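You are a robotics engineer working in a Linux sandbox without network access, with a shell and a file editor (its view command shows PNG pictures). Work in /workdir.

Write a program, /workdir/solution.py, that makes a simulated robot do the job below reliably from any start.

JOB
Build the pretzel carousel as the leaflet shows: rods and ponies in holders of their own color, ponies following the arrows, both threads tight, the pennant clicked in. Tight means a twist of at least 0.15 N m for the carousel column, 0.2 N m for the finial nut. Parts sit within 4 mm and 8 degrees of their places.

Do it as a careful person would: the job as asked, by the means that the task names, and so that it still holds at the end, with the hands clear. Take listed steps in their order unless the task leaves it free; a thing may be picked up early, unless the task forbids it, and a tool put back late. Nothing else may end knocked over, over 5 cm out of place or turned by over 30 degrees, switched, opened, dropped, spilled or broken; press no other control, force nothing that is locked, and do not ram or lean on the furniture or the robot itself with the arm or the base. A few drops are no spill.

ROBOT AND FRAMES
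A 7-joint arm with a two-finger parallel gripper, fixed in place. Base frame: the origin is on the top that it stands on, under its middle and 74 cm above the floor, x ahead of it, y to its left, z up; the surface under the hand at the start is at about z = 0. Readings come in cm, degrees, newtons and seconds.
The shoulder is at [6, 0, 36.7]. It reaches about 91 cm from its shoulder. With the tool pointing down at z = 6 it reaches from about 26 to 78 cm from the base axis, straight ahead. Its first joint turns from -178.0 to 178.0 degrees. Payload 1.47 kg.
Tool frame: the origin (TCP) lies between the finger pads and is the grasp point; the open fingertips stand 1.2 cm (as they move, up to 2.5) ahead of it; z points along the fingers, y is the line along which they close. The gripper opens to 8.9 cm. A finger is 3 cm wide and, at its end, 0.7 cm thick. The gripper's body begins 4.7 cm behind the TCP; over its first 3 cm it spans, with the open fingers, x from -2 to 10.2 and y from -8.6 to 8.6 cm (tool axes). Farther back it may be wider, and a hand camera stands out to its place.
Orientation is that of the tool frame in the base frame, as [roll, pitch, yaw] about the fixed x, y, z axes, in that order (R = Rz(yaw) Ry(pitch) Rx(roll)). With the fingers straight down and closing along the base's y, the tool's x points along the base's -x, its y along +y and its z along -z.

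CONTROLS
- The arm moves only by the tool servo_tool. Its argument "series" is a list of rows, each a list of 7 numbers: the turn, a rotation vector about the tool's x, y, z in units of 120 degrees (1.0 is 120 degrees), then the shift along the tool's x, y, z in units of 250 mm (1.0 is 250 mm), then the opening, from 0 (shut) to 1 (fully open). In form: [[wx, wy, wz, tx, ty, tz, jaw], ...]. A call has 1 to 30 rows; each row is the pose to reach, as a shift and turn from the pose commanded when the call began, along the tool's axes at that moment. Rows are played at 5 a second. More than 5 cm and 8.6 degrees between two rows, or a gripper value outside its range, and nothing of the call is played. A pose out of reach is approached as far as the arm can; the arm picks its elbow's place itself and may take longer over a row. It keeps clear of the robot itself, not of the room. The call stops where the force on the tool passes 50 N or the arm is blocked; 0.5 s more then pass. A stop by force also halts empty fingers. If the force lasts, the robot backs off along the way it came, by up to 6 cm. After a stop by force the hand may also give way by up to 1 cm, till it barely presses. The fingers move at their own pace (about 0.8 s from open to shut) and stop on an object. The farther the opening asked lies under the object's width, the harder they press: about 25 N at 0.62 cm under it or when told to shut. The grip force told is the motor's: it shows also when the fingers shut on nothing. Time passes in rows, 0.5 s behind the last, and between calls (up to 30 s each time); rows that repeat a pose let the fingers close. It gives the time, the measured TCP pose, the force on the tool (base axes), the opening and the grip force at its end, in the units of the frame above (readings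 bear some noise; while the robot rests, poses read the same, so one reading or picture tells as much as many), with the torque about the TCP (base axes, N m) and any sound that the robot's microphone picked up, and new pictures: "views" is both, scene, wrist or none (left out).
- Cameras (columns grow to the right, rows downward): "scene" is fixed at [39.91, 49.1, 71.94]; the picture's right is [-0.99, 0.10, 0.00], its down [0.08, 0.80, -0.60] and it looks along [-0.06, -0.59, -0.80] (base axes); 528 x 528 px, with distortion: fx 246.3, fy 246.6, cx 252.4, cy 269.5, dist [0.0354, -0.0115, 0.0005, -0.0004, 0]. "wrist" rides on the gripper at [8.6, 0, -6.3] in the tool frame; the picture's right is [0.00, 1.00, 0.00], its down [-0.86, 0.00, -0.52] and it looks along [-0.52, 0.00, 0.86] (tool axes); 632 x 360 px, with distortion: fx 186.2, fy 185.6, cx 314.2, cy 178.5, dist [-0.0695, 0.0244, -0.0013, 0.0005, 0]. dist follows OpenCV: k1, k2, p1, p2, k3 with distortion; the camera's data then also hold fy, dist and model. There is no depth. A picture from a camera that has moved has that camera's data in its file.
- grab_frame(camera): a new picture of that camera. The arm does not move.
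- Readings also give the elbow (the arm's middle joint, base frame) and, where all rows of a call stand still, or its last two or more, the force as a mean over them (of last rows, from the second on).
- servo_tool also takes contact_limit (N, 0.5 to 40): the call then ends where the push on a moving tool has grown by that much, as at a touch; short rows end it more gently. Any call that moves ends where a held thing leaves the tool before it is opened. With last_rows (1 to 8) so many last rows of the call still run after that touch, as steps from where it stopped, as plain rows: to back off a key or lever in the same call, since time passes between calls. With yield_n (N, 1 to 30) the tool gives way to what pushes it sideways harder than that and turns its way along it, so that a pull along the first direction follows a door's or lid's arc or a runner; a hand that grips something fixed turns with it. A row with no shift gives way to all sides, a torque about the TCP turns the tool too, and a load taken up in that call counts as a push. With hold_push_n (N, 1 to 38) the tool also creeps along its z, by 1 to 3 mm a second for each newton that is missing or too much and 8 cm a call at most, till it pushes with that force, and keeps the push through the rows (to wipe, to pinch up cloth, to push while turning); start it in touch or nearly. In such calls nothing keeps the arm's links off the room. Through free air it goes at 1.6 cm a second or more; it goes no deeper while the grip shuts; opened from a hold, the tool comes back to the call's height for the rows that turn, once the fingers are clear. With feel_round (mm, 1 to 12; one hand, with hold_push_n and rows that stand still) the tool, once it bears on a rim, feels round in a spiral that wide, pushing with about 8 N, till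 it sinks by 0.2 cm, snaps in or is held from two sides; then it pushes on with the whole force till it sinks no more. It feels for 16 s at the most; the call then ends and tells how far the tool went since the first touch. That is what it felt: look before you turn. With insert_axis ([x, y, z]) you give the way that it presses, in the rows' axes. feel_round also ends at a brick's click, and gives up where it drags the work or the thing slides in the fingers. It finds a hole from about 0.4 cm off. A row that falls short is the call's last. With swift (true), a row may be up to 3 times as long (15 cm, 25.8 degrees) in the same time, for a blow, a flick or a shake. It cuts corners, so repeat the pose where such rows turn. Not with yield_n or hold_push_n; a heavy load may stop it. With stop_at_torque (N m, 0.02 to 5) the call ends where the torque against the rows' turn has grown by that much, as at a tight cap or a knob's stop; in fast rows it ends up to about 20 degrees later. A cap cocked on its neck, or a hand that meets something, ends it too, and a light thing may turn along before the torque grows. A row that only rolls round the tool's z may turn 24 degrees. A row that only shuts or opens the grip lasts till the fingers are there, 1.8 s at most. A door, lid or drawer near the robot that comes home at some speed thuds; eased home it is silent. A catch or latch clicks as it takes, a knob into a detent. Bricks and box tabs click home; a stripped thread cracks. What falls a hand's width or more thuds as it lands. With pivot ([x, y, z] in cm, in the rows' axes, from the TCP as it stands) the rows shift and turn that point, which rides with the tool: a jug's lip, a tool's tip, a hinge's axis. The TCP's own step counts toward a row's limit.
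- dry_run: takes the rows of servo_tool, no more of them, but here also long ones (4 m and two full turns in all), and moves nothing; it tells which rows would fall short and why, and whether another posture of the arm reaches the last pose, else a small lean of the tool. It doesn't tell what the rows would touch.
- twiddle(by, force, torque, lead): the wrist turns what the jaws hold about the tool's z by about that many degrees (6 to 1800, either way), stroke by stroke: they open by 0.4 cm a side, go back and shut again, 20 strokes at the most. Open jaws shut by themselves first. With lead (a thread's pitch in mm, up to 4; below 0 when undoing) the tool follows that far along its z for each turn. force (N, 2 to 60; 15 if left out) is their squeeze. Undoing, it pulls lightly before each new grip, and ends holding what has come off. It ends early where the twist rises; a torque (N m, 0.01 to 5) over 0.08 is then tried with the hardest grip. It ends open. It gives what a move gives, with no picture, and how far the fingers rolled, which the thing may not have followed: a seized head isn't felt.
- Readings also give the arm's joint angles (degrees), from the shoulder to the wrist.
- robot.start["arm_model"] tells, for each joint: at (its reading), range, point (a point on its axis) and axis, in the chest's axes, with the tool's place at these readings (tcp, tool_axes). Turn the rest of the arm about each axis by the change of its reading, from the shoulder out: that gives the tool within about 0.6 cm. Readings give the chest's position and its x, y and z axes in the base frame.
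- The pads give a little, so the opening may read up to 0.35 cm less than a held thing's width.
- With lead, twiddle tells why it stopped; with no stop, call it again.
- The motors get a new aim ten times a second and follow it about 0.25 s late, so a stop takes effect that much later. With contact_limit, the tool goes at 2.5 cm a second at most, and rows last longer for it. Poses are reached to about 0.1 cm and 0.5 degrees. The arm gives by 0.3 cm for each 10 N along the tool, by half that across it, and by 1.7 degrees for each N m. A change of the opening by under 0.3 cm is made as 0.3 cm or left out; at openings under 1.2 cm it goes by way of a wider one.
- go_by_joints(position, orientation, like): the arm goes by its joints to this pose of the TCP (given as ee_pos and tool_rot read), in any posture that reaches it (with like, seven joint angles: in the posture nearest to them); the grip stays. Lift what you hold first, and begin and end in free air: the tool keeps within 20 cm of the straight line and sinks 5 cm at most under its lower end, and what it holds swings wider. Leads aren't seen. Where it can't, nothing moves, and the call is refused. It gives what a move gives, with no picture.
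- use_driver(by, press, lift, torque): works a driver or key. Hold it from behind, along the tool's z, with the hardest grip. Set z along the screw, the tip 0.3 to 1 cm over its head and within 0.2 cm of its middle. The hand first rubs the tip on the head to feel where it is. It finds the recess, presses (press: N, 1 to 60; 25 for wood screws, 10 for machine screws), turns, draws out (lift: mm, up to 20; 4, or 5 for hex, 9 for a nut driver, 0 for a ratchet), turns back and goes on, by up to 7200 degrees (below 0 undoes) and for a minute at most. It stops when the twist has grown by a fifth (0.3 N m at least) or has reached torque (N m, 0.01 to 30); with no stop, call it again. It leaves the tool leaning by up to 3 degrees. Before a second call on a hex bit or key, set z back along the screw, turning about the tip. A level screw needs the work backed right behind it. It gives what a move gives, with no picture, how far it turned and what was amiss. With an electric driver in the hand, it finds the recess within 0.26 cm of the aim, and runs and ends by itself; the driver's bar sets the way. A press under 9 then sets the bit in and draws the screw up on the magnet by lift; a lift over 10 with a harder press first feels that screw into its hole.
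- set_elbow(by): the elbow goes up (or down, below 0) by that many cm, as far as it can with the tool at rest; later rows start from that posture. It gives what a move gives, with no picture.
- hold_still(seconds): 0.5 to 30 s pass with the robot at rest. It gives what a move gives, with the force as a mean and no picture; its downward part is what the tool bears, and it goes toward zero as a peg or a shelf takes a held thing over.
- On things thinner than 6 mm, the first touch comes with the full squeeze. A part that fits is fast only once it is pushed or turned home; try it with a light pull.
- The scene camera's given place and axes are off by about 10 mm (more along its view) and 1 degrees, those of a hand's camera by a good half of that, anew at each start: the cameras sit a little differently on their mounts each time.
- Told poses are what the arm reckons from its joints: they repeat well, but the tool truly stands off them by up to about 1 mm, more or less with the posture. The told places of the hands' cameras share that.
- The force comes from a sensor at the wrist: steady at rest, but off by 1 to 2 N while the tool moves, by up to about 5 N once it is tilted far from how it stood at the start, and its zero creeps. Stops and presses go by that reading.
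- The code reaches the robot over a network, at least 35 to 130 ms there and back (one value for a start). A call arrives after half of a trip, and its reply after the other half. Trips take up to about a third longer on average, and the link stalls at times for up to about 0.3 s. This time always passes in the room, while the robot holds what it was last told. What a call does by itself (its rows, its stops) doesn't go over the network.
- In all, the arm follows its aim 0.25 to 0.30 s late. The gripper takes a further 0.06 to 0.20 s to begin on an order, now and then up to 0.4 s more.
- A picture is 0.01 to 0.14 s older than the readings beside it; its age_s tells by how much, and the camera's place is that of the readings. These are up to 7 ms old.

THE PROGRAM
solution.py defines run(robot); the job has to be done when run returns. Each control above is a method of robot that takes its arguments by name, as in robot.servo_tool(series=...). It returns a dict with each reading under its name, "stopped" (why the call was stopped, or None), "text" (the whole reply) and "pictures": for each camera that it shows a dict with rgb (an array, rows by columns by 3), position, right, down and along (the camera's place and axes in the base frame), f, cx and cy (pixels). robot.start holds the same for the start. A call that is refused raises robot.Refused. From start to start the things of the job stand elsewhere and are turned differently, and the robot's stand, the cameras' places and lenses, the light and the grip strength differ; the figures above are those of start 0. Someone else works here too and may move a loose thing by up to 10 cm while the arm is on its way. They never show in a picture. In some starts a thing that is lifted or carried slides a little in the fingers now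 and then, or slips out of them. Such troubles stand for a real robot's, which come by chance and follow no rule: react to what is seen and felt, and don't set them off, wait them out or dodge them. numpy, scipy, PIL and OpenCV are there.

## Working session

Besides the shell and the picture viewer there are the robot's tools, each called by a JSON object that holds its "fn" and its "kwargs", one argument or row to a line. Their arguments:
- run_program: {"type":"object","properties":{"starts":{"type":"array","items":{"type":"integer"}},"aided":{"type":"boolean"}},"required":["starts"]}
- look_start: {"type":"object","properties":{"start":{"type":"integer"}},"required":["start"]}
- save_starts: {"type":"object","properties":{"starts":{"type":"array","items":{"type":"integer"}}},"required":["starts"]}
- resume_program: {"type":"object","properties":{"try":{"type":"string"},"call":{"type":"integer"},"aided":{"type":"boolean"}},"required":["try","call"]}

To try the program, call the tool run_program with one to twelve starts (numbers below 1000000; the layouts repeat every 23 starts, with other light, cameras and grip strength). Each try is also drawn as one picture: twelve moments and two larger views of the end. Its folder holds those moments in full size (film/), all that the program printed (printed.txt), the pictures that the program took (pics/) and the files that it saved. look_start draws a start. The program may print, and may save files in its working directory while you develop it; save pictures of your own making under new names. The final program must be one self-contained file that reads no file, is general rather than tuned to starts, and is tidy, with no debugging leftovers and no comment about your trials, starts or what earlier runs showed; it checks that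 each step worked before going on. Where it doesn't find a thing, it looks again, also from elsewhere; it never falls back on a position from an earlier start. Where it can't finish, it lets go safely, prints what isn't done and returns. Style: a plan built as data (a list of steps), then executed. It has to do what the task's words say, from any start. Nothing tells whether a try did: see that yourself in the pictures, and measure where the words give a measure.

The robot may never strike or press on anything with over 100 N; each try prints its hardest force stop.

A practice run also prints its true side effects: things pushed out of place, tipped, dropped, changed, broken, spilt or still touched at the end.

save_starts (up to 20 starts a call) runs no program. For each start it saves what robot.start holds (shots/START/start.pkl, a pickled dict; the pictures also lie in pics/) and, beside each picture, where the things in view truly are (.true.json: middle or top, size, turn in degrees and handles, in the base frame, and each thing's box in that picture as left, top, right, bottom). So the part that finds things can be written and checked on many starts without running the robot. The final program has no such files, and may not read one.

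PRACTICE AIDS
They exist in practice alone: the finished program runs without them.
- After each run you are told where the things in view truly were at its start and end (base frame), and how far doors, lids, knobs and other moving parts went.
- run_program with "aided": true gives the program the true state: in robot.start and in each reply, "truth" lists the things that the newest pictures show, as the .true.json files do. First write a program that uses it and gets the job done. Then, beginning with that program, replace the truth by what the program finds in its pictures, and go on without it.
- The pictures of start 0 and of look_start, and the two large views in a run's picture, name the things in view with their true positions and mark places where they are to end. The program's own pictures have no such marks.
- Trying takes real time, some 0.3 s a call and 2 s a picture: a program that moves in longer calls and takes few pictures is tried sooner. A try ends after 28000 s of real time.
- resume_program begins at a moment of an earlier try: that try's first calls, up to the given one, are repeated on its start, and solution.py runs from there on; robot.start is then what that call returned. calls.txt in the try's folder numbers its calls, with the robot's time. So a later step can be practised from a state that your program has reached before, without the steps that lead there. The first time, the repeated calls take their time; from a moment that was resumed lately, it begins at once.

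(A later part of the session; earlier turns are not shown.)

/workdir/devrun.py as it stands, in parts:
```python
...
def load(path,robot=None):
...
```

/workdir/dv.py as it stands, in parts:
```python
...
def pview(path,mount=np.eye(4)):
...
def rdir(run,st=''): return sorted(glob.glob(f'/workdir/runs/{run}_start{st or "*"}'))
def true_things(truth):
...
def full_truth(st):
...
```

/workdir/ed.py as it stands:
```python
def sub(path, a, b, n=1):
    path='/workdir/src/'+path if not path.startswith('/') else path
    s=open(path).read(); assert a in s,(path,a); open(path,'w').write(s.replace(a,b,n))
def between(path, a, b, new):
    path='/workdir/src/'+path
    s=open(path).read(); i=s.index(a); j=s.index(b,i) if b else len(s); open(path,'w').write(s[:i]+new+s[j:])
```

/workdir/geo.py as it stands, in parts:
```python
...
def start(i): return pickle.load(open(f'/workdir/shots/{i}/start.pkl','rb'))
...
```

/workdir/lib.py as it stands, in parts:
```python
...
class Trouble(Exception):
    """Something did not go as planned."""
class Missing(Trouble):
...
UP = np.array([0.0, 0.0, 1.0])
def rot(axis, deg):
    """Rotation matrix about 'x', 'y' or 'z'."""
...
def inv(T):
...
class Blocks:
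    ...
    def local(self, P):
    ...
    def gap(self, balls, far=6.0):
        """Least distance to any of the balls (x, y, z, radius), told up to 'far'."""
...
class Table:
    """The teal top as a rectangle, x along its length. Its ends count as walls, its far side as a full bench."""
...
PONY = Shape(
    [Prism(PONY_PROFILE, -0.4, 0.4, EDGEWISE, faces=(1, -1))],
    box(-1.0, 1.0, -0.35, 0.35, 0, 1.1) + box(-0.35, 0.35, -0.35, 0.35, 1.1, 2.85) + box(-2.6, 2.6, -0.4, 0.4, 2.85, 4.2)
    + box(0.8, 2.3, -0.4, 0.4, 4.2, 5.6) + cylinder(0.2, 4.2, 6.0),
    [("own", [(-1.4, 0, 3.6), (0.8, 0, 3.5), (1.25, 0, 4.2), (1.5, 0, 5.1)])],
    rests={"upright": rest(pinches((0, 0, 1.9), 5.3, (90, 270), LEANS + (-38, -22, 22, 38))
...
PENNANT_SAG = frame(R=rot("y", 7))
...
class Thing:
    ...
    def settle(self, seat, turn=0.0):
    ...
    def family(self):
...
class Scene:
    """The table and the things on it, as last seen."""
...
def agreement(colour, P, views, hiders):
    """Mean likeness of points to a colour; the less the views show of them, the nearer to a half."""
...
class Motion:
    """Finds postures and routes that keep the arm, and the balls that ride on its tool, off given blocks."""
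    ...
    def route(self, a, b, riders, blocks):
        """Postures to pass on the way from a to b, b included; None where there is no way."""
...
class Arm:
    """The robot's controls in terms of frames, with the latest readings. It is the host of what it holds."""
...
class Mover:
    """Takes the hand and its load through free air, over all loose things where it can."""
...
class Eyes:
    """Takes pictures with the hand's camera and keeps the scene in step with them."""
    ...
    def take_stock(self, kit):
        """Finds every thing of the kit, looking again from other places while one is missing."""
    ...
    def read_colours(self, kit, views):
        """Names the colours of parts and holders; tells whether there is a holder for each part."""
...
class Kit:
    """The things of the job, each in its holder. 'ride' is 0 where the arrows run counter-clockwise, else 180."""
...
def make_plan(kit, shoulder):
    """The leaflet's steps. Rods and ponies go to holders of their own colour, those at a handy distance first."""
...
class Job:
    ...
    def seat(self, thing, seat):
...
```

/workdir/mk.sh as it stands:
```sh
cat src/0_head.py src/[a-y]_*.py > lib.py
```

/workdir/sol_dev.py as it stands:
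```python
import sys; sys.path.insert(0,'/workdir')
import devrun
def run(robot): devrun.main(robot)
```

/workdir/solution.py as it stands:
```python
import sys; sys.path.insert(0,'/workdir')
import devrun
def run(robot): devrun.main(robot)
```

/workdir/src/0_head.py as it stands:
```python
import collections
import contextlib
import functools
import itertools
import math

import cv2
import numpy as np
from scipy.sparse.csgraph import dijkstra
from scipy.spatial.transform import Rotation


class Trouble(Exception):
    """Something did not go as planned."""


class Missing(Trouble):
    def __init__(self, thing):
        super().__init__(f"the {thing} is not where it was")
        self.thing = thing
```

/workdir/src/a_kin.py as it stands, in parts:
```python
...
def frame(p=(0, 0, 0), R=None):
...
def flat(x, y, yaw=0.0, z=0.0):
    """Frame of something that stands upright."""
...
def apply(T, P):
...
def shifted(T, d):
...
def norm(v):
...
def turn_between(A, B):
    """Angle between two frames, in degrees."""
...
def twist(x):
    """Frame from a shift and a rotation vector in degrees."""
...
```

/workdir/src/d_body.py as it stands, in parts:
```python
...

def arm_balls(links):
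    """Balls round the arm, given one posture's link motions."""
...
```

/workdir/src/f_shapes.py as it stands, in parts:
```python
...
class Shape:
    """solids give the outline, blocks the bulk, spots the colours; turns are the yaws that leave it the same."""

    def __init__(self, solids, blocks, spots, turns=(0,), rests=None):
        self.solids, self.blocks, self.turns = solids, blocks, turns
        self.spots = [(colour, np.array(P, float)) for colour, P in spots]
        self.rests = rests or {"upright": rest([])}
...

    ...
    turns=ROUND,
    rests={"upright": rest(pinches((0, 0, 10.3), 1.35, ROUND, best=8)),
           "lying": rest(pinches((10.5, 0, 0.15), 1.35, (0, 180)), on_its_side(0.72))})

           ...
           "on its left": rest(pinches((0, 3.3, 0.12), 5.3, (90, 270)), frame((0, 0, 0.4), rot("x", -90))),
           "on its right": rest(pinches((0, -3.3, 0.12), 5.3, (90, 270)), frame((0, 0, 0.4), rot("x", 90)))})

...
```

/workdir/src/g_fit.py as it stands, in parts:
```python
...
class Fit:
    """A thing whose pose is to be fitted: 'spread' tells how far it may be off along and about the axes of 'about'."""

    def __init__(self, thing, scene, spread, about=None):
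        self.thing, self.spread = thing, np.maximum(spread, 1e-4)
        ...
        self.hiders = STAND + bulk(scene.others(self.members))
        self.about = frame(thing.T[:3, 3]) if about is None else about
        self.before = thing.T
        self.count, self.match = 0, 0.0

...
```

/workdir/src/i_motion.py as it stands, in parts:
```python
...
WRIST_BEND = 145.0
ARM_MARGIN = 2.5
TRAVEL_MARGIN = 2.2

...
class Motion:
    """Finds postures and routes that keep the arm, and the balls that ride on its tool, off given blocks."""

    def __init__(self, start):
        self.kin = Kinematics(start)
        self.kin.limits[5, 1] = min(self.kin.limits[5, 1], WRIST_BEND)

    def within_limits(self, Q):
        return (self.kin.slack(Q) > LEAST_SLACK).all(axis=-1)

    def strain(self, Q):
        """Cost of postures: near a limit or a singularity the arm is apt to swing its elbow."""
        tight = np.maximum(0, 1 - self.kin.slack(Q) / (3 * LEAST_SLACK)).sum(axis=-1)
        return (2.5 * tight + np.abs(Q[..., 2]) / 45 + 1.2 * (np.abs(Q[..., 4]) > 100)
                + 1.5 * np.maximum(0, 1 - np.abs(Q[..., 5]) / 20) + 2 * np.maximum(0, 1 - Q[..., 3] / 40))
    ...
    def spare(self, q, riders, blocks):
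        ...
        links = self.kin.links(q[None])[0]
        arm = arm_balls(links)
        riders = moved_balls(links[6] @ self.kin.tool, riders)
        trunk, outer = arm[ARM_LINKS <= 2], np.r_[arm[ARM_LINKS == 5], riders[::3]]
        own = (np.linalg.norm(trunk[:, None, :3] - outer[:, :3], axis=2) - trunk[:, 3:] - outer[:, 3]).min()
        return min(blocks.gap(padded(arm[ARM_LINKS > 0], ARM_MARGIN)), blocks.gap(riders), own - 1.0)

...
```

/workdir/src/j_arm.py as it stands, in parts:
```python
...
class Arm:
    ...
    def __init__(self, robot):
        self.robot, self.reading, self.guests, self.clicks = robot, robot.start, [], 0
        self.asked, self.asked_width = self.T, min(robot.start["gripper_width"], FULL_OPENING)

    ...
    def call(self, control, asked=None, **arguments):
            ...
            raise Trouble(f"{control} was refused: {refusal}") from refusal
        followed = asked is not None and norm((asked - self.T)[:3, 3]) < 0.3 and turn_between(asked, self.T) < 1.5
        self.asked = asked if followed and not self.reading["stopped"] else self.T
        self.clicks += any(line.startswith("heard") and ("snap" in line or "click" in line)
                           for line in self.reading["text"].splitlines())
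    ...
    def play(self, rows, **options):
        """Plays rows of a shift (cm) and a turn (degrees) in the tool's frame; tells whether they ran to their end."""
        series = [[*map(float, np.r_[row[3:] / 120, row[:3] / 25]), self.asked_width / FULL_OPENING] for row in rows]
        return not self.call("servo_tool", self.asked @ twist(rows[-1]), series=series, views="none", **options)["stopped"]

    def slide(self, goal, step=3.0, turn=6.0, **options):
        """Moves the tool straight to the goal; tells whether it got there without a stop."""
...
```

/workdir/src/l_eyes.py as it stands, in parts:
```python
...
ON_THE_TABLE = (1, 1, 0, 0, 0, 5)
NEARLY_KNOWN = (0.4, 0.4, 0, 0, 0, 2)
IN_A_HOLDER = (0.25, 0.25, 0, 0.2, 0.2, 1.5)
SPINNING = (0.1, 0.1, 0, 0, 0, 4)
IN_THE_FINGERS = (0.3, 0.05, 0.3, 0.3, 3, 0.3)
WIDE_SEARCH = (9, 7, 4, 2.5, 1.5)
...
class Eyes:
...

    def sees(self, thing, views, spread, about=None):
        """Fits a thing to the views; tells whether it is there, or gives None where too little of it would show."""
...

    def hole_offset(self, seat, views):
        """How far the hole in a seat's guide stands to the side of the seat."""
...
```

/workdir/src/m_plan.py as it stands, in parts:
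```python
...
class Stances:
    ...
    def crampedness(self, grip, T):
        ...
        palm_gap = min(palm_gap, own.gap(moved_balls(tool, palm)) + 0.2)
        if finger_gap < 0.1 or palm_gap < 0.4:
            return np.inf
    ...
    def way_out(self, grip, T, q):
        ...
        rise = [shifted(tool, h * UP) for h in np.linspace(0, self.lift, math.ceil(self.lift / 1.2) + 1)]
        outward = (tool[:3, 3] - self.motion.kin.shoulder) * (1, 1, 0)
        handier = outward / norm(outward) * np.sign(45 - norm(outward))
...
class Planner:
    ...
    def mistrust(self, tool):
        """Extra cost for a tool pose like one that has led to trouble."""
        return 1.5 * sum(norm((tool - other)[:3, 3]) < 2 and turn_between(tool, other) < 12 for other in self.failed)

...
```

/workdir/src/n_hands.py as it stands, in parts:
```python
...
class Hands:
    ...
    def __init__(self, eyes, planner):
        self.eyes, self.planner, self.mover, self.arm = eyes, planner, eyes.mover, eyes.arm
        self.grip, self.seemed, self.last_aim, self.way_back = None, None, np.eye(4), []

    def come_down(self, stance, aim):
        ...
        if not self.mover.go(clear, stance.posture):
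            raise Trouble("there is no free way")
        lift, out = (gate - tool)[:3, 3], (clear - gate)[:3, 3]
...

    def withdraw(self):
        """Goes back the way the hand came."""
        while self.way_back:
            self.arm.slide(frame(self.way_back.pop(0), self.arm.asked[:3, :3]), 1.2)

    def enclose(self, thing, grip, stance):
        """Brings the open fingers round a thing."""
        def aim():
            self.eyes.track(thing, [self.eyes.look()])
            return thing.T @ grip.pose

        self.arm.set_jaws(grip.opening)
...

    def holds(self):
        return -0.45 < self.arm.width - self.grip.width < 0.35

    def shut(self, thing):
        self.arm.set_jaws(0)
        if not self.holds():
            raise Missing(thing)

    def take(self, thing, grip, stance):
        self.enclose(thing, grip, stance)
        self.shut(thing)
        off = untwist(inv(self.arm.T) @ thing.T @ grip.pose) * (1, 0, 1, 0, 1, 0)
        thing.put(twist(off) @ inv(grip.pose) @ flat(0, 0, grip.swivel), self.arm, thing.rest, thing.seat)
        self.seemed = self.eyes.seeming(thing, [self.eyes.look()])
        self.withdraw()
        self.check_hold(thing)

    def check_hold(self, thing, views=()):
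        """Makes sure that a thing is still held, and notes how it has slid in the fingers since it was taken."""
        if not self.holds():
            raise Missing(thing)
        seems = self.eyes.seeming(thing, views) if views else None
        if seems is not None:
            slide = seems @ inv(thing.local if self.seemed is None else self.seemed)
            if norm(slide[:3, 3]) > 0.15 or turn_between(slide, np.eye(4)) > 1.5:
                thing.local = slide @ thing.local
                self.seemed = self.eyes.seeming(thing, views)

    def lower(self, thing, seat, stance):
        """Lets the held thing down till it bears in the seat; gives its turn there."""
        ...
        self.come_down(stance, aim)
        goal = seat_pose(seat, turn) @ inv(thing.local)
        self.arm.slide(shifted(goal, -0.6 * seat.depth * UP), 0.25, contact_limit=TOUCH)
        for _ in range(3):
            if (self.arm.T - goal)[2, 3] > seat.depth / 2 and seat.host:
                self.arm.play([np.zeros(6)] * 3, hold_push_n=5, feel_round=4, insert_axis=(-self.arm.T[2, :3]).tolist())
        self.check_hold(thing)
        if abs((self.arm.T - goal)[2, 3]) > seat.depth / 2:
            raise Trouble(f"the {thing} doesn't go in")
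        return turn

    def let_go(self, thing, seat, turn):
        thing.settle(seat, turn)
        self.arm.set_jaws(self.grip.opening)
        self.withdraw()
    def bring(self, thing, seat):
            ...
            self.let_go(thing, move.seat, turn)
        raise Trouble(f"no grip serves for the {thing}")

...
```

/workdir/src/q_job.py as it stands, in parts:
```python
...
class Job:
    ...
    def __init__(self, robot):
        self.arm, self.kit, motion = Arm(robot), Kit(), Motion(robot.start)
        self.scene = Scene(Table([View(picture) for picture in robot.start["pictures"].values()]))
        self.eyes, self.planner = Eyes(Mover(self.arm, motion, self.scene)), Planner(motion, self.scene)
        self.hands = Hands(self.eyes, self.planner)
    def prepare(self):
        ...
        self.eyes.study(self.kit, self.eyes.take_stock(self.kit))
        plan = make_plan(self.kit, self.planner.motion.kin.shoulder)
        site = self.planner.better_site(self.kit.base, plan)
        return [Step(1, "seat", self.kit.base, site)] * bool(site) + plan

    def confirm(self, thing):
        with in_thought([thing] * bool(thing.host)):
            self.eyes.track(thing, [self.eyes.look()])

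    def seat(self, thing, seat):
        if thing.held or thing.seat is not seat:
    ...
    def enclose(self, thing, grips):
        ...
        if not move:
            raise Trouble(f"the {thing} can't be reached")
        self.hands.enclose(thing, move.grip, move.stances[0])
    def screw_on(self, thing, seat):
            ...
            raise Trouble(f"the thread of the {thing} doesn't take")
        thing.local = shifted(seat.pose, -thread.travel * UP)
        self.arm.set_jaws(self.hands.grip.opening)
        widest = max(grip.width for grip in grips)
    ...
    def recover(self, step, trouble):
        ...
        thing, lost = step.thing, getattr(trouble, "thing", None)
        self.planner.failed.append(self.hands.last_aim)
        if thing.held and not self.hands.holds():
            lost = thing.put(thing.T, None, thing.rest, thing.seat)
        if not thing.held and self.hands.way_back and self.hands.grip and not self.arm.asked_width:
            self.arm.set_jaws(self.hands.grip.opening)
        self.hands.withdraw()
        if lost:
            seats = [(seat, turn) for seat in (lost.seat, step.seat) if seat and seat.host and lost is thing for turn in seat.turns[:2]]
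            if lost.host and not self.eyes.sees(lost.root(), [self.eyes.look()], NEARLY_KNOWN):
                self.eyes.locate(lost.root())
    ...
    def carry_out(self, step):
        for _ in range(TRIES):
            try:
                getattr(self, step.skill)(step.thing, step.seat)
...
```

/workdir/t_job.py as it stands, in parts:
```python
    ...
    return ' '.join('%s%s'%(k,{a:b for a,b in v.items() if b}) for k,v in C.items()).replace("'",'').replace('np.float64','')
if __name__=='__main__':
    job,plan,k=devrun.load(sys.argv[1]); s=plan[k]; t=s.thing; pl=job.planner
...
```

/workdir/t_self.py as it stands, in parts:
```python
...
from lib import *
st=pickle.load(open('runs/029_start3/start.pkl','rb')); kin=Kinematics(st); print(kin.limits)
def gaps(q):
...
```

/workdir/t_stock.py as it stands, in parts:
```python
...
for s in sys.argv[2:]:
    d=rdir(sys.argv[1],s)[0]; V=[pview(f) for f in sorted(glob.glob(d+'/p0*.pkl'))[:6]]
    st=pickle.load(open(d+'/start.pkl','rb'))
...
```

```bash
cd /workdir; cat > /tmp/e1.py <<'E'
import sys; sys.path.insert(0,'/workdir')
from ed import *
# gentle grips
sub('f_shapes.py','''    """solids give the outline, blocks the bulk, spots the colours; turns are the yaws that leave it the same."""

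    def __init__(self, solids, blocks, spots, turns=(0,), rests=None):
        self.solids, self.blocks, self.turns = solids, blocks, turns''','''    """solids give the outline, blocks the bulk, spots the colours; turns are the yaws that leave it the same.
    The jaws are asked to shut by 'squeeze' under its width: a little for what is brittle."""

    def __init__(self, solids, blocks, spots, turns=(0,), rests=None, squeeze=FULL_OPENING):
        self.solids, self.blocks, self.turns, self.squeeze = solids, blocks, turns, squeeze''')
sub('f_shapes.py','''pinches((0, 0, 10.3), 1.35, ROUND, best=8)),
           "lying": rest(pinches((10.5, 0, 0.15), 1.35, (0, 180)), on_its_side(0.72))})''','''pinches((0, 0, 10.3), 1.4, ROUND, best=8)),
           "lying": rest(pinches((10.5, 0, 0.15), 1.4, (0, 180)), on_its_side(0.72))},
    squeeze=0.38)''')
sub('f_shapes.py','''frame((0, 0, 0.4), rot("x", 90)))})''','''frame((0, 0, 0.4), rot("x", 90)))},
    squeeze=0.45)''')
# batched arm balls
between('d_body.py','def arm_balls','','''def arm_centres(links):
    """Centres of the balls round the arm, given the link motions of one posture or of many."""
    L = links[..., ARM_LINKS, :, :]
    return (L[..., :3, :3] @ ARM_BALLS[:, :3, None])[..., 0] + L[..., :3, 3]


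''')
sub('i_motion.py','''    """Finds postures and routes that keep the arm, and the balls that ride on its tool, off given blocks."""

    def __init__(self, start):
        self.kin = Kinematics(start)
''','''    """Finds postures and routes that keep the arm, and the balls that ride on its tool, off given blocks.
    All margins are scaled by 'caution'."""

    def __init__(self, start):
        self.kin, self.caution = Kinematics(start), 1.0
''')
sub('i_motion.py','''    def within_limits(self, Q):
        return (self.kin.slack(Q) > LEAST_SLACK).all(axis=-1)
''','''    def fold(self, Q):
        """How far the forearm and the wrist are from meeting the upper arm."""
        P, upper, outer = arm_centres(self.kin.links(Q)), ARM_LINKS == 1, ARM_LINKS >= 4
        apart = ARM_BALLS[upper, 3:] + ARM_BALLS[outer, 3] + np.where(ARM_LINKS[outer] == 4, 1.3, 4.3)
        return (np.linalg.norm(P[:, upper, None] - P[:, None, outer], axis=3) - apart).min(axis=(1, 2))

    def within_limits(self, Q):
        return (self.kin.slack(Q) > LEAST_SLACK * self.caution).all(axis=-1) & (self.fold(Q) > FOLD_MARGIN * self.caution)
''')
sub('i_motion.py','''        tight = np.maximum(0, 1 - self.kin.slack(Q) / (3 * LEAST_SLACK)).sum(axis=-1)
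''','''        tight = np.maximum(0, 1 - np.c_[self.kin.slack(Q) / LEAST_SLACK, self.fold(Q) / FOLD_MARGIN] / 3).sum(axis=-1)
''')
sub('i_motion.py','ARM_MARGIN = 2.5\n','FOLD_MARGIN = 1.8\nARM_MARGIN = 2.5\n')
sub('i_motion.py','''        arm = arm_balls(links)
''','''        arm = np.c_[arm_centres(links), ARM_BALLS[:, 3]]
''')
sub('i_motion.py','''        return min(blocks.gap(padded(arm[ARM_LINKS > 0], ARM_MARGIN)), blocks.gap(riders), own - 1.0)''',
'''        own = min(own - 1.0, self.fold(q[None])[0] - 0.5)
        return min(blocks.gap(padded(arm[ARM_LINKS > 0], ARM_MARGIN * self.caution)), blocks.gap(riders), own)''')
sub('m_plan.py','palm_gap < 0.4:','palm_gap < 0.4 * self.motion.caution:')
# arm
sub('j_arm.py','''        followed = asked is not None and norm((asked - self.T)[:3, 3]) < 0.3 and turn_between(asked, self.T) < 1.5
        self.asked = asked if followed and not self.reading["stopped"] else self.T
''','''        there = asked is not None and norm((asked - self.T)[:3, 3]) < 0.4 and turn_between(asked, self.T) < 2
        self.arrived = there and not self.reading["stopped"]
        self.asked = asked if self.arrived else self.T
''')
sub('j_arm.py','''self.clicks = robot, robot.start, [], 0
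''','''self.clicks, self.arrived = robot, robot.start, [], 0, True
''')
sub('j_arm.py','''tells whether they ran to their end."""''','''tells whether it got to their end."""''')
sub('j_arm.py','''        return not self.call("servo_tool", self.asked @ twist(rows[-1]), series=series, views="none", **options)["stopped"]
''','''        self.call("servo_tool", self.asked @ twist(rows[-1]), series=series, views="none", **options)
        return self.arrived
''')
# eyes
sub('l_eyes.py','''NEARLY_KNOWN = (0.4, 0.4, 0, 0, 0, 2)
IN_A_HOLDER = (0.25, 0.25, 0, 0.2, 0.2, 1.5)
SPINNING = (0.1, 0.1, 0, 0, 0, 4)
IN_THE_FINGERS = (0.3, 0.05, 0.3, 0.3, 3, 0.3)''','''NEARLY_KNOWN = (0.4, 0.4, 0.1, 0, 0, 2)
IN_A_HOLDER = (0.25, 0.25, 0.05, 0.2, 0.2, 1.5)
LEANING = (0.2, 0.2, 0.1, 3, 3, 2)
SPINNING = (0.1, 0.1, 0.05, 0, 0, 4)
IN_THE_FINGERS = (0.05, 0.05, 0.5, 0, 0, 0)''')
between('l_eyes.py','    def sees(','    def hole_offset','''    def sees(self, thing, views, spread):
        """Fits a thing to the views; tells whether it is there, or gives None where too little of it would show."""
        before, fit = thing.local, Fit(thing, self.scene, spread)
        adjust([fit], views, (6, 4, 2.5, 1.5))
        there = bool(fit.match > 0.42)
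        if thing.colour:
            there &= bool(agreement(thing.colour, apply(thing.T, thing.shape.spots[0][1]), views, fit.hiders) > 0.2)
        if fit.count < 12 or not there:
            thing.local = before
        elif thing.rest in thing.shape.rests and not thing.held:
            thing.local = shifted(thing.local, (before - thing.local)[2, 3] * UP)
        return None if fit.count < 12 else there

    def track(self, thing, views):
        """Keeps a thing's pose in step with the views."""
        if self.sees(thing, views, IN_A_HOLDER if thing.host else NEARLY_KNOWN) is False:
            raise Missing(thing)

    def sag(self, thing, views):
        """How much lower than thought the held thing seems to hang, or None."""
        with in_thought([thing]):
            height = thing.T[2, 3]
            return height - thing.T[2, 3] if self.sees(thing, views, IN_THE_FINGERS) else None

''')
sub('g_fit.py','''    """A thing whose pose is to be fitted: 'spread' tells how far it may be off along and about the axes of 'about'."""

    def __init__(self, thing, scene, spread, about=None):''','''    """A thing whose pose is to be fitted: 'spread' tells how far it may be off along and about the base axes."""

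    def __init__(self, thing, scene, spread):''')
sub('g_fit.py','''        self.about = frame(thing.T[:3, 3]) if about is None else about
        self.before = thing.T
''','''        self.about, self.before = frame(thing.T[:3, 3]), thing.T
''')
# hands
sub('n_hands.py','self.grip, self.seemed, self.last_aim','self.grip, self.sag, self.last_aim')
between('n_hands.py','    def withdraw','    def enclose','''    def withdraw(self):
        """Goes back the way the hand came; where the arm is in its own way, with the elbow set anew."""
        while self.way_back:
            goal = frame(self.way_back.pop(0), self.arm.asked[:3, :3])
            for rise in (6, -12, None):
                if self.arm.slide(goal, 1.2) or self.arm.reading["stopped"] or not rise:
                    break
                with contextlib.suppress(Trouble):
                    self.arm.call("set_elbow", self.arm.asked, by=rise)

''')
between('n_hands.py','    def holds','    def lower','''    def holds(self):
        return abs(self.arm.width - self.grip.width) < 0.45 and self.arm.reading["gripper_force"] > 3

    def shut(self, thing):
        self.arm.set_jaws(self.grip.width - thing.shape.squeeze)
        if not self.holds():
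            raise Missing(thing)

    def take(self, thing, grip, stance):
        self.enclose(thing, grip, stance)
        self.shut(thing)
        off = untwist(inv(self.arm.T) @ thing.T @ grip.pose) * (1, 0, 1, 0, 1, 0)
        thing.put(twist(off) @ inv(grip.pose) @ flat(0, 0, grip.swivel), self.arm, thing.rest, thing.seat)
        self.sag = self.eyes.sag(thing, [self.eyes.look()]) or 0.0
        self.withdraw()
        self.check_hold(thing)

    def check_hold(self, thing, views=()):
        """Makes sure that a thing is still held, and notes how far it has slid down in the fingers."""
        if not self.holds():
            raise Missing(thing)
        sag = self.eyes.sag(thing, views) if views else None
        if sag is not None and sag - self.sag > 0.3:
            thing.local = inv(self.arm.T) @ shifted(thing.T, (self.sag - sag) * UP)

''')
between('n_hands.py','        goal = seat_pose(seat, turn) @ inv(thing.local)\n        self.arm.slide','    def let_go','''        goal = seat_pose(seat, turn) @ inv(thing.local)
        goal[:2, 3] = self.arm.asked[:2, 3]
        for push in (TOUCH, BUMP) + (None,) * 3 * bool(seat.host):
            if push:
                self.arm.slide(shifted(goal, -0.6 * seat.depth * UP), 0.25, contact_limit=push)
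            else:
                self.arm.play([np.zeros(6)] * 3, hold_push_n=5, feel_round=4, insert_axis=(-self.arm.T[2, :3]).tolist())
            self.check_hold(thing)
            if (self.arm.T - goal)[2, 3] < seat.depth / 2:
                return turn
        raise Trouble(f"the {thing} doesn't go in")

''')
E
python /tmp/e1.py && sh mk.sh && python -c "import lib"; grep -n "goal = seat_pose" -B6 -A14 src/n_hands.py
```

```text
86-                self.eyes.track(seat.host, views)
87-            return shifted(seat_pose(seat, turn) @ inv(thing.local), self.eyes.hole_offset(seat, views))
88-
89-        if seat.host and thing.shape in (GUIDE, CANOPY):
90-            self.eyes.track(seat.host, self.eyes.views_of(seat.host.T[:3, 3], 38, lean=0))
91-        self.come_down(stance, aim)
92:        goal = seat_pose(seat, turn) @ inv(thing.local)
93-        goal[:2, 3] = self.arm.asked[:2, 3]
94-        for push in (TOUCH, BUMP) + (None,) * 3 * bool(seat.host):
95-            if push:
96-                self.arm.slide(shifted(goal, -0.6 * seat.depth * UP), 0.25, contact_limit=push)
97-            else:
98-                self.arm.play([np.zeros(6)] * 3, hold_push_n=5, feel_round=4, insert_axis=(-self.arm.T[2, :3]).tolist())
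99-            self.check_hold(thing)
100-            if (self.arm.T - goal)[2, 3] < seat.depth / 2:
101-                return turn
102-        raise Trouble(f"the {thing} doesn't go in")
103-
104-    def let_go(self, thing, seat, turn):
105-        thing.settle(seat, turn)
106-        self.arm.set_jaws(self.grip.opening)
```

```bash
cd /workdir; cat > /tmp/e2.py <<'E'
import sys; sys.path.insert(0,'/workdir')
from ed import *
between('n_hands.py','        goal[:2, 3] = self.arm.asked[:2, 3]','    def let_go','''        for push, step in [(TOUCH, 0.25), (TOUCH + 2, 0.1)] + [(None, None)] * 3 * bool(seat.host):
            if push:
                self.arm.slide(shifted(goal, -0.6 * seat.depth * UP), step, contact_limit=push)
            else:
                self.arm.play([np.zeros(6)] * 3, hold_push_n=5, feel_round=4, insert_axis=(-self.arm.T[2, :3]).tolist())
            self.check_hold(thing)
            if (self.arm.T - goal)[2, 3] < seat.depth / 2:
                break
        if abs((self.arm.T - goal)[2, 3]) > seat.depth / 2:
            raise Trouble(f"the {thing} doesn't go in")
        return turn

''')
sub('n_hands.py','sag - self.sag > 0.3','abs(sag - self.sag) > 0.3')
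sub('n_hands.py','notes how far it has slid down in','notes how far it has slid in')
sub('n_hands.py','raise Trouble("there is no free way")','raise NoWay("there is no free way")')
sub('n_hands.py','raise Trouble(f"no grip serves','raise NoWay(f"no grip serves')
sub('q_job.py','''raise Trouble(f"the {thing} can't be reached")''','''raise NoWay(f"the {thing} can't be reached")''')
sub('0_head.py','''class Missing(''','''class NoWay(Trouble):
    """The planner finds no grip or no route."""


class Missing(''')
sub('q_job.py','''        with in_thought([thing] * bool(thing.host)):
            self.eyes.track(thing, [self.eyes.look()])
''','''        with in_thought([thing] * bool(thing.host)):
            if self.eyes.sees(thing, [self.eyes.look()], LEANING if thing.host else NEARLY_KNOWN) is False:
                raise Missing(thing)
''')
sub('q_job.py','''        thing.local = shifted(seat.pose, -thread.travel * UP)
''','''        drift = (self.arm.T - start)[:3, 3] * (1, 1, 0)
        seat.host.local, thing.local = shifted(seat.host.T, drift), shifted(seat.pose, -thread.travel * UP)
        self.hands.way_back = [p + drift for p in self.hands.way_back]
''')
sub('q_job.py','''        site = self.planner.better_site(self.kit.base, plan)
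''','''        self.motion.caution = 1.3
        site = self.planner.better_site(self.kit.base, plan)
''')
sub('q_job.py','self.arm, self.kit, motion = Arm','self.arm, self.kit, self.motion = Arm')
sub('q_job.py','Eyes(Mover(self.arm, motion, self.scene)), Planner(motion, self.scene)','Eyes(Mover(self.arm, self.motion, self.scene)), Planner(self.motion, self.scene)')
sub('q_job.py','self.planner.motion.kin.shoulder','self.motion.kin.shoulder')
sub('q_job.py','''        self.planner.failed.append(self.hands.last_aim)
        if thing.held and not self.hands.holds():
            lost = thing.put(thing.T, None, thing.rest, thing.seat)
        if not thing.held and self.hands.way_back and self.hands.grip and not self.arm.asked_width:
''','''        if thing.held and not self.hands.holds():
            lost = thing.put(thing.T, None, thing.rest, thing.seat)
        if isinstance(trouble, NoWay):
            self.motion.caution = 0.5
        if not lost:
            self.planner.failed.append(self.hands.last_aim)
        if not thing.held and self.hands.grip and self.arm.asked_width < self.hands.grip.width:
''')
sub('q_job.py','''        for _ in range(TRIES):
''','''        self.motion.caution, self.planner.failed = 1.0, []
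        for _ in range(TRIES):
''')
sub('m_plan.py','''        return 1.5 * sum(norm((tool - other)[:3, 3]) < 2 and turn_between(tool, other) < 12 for other in self.failed)''',
'''        return 2 * sum(norm((tool - other)[:3, 3]) < 2 and turn_between(tool, other) < 12 for other in self.failed) ** 2''')
E
python /tmp/e2.py && sh mk.sh && python -c "import lib"
cat > t_plan.py <<'E'
import sys; sys.path.insert(0,'/workdir')
from dv import *
import os
def offline(d):
    """scene from the six survey pictures of a run folder"""
    st=pickle.load(open(d+'/start.pkl','rb')); f=d+'/stock.pkl'
    V=[pview(p) for p in sorted(glob.glob(d+'/p0*.pkl'))[:6]]
    class R: start=st
    scene=Scene(Table(V)); eyes=Eyes(Mover(Arm(R),Motion(st),scene)); kit=Kit()
    if os.path.exists(f):
        S,m=pickle.load(open(f,'rb'))
        for v in V: v.T=v.told@m
        for t,(T,rest) in zip(kit.loose,S): t.put(T,rest=rest); scene.things+=t.family()
        scene.explored=True
    else:
        eyes.arm.slide=lambda *a:0; eyes.survey=lambda *a:V
        eyes.take_stock(kit); pickle.dump(([(t.T,t.rest) for t in kit.loose],eyes.mount),open(f,'wb'))
    eyes.read_colours(kit,V)
    tp=[t for t in true_things(full_truth(int(d.split('start')[1]))) if t.shape is PONY][0]
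    for p in kit.ponies:
        if turn_between(p.T,tp.T)>90: p.local=p.local@flat(0,0,180)
    kit.pennant.local=kit.pennant.seat.pose@flat(0,0,180)@PENNANT_SAG
    return kit,scene,eyes
def lean(T): return np.degrees(np.arcsin(-T[2,0]))
if __name__=='__main__':
  for a in sys.argv[1:]:
    d=rdir(*a.split(':'))[0]; kit,scene,eyes=offline(d); pl=Planner(eyes.motion,scene); sh=eyes.motion.kin.shoulder
    out=[]; t0=time.time(); plan=make_plan(kit,sh); r0=norm((kit.base.T[:3,3]-sh)[:2])
    eyes.motion.caution=1.3; site=pl.better_site(kit.base,plan); t1=time.time()-t0
    if site: out.append('SITE moved %.0f'%norm((seat_pose(site)-kit.base.T)[:3,3])); kit.base.settle(site,site.turns[0])
    for s in plan:
        eyes.motion.caution=1; m=pl.next_move(s.thing,s.seat); b=''
        if not m: eyes.motion.caution=.5; m=pl.next_move(s.thing,s.seat); b='B'
        if not m or m.cost>4.5 or b: out.append(s.thing.name[-3:]+(' --' if not m else ' %s%.1f%s'%(b,m.cost,'' if m.seat is s.seat else '*')))
        s.thing.settle(s.seat,s.seat.turns[0])
    print(a,'r%.0f>%.0f %.0fs'%(r0,norm((kit.base.T[:3,3]-sh)[:2]),t1),'|'.join(out),flush=True)
E
export OMP_NUM_THREADS=1 OPENBLAS_NUM_THREADS=1
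(python t_plan.py 025:{0,1,2,3,4,5,6,7,8,9} > /tmp/p1.txt 2>&1 &  python t_plan.py 025:{10,11} 029:12 029:13 024:{37,41,20,56} > /tmp/p2.txt 2>&1; wait); cat /tmp/p1.txt /tmp/p2.txt
```

```text
025:0 r18>36 44s SITE moved 35|umn 6.8*
025:1 r38>38 1s umn 7.7*|ony 5.0|ony 5.4*
025:2 r34>51 23s SITE moved 43|umn 6.4*
025:3 r38>38 1s umn 6.6*|ony 4.5|ony 5.4
025:4 r39>39 1s umn 5.4*|ony 6.0*|ony 6.0*|ony 6.0*|ony 6.5*
025:5 r43>43 1s umn 5.9*|ony 4.6|ony 6.1*|ony 6.7*|ant 7.0
025:6 r27>48 24s SITE moved 41|umn 6.2*
025:7 r36>36 1s umn 6.3*|nut 6.4*
025:8 r42>42 1s umn 6.2*|ony 5.4*|ony 5.4*|ony 5.2*
025:9 r40>40 23s SITE moved 0|umn 6.0*
025:10 r43>43 1s umn 6.4*|ony 5.2*|ony 5.2*|ony 6.0*
025:11 r35>35 1s umn 6.1*|ony 8.4*|ony 8.4*|ony 5.2*|ony 5.5*
029:12 r29>36 28s SITE moved 41|umn 7.3*
029:13 r44>44 1s umn 6.0*|ony 6.5*
024:37 r32>32 31s SITE moved 0|umn 6.7*|ony 7.8*|ony 6.4|ony 5.5*|ony 5.5*|ant 4.5
024:41 r32>41 58s SITE moved 35|umn 10.6*|ony 6.0*|ony 6.0*|ony 6.5*|nut 6.4*
024:20 r28>46 21s SITE moved 32|umn 6.4*|nut 6.8*
024:56 r43>43 1s umn 6.4*|ony 5.6*|ony 5.2*|ony 5.2*
```

```bash
cd /workdir; cp sol_dev.py solution.py
```

```text
(no output)
```

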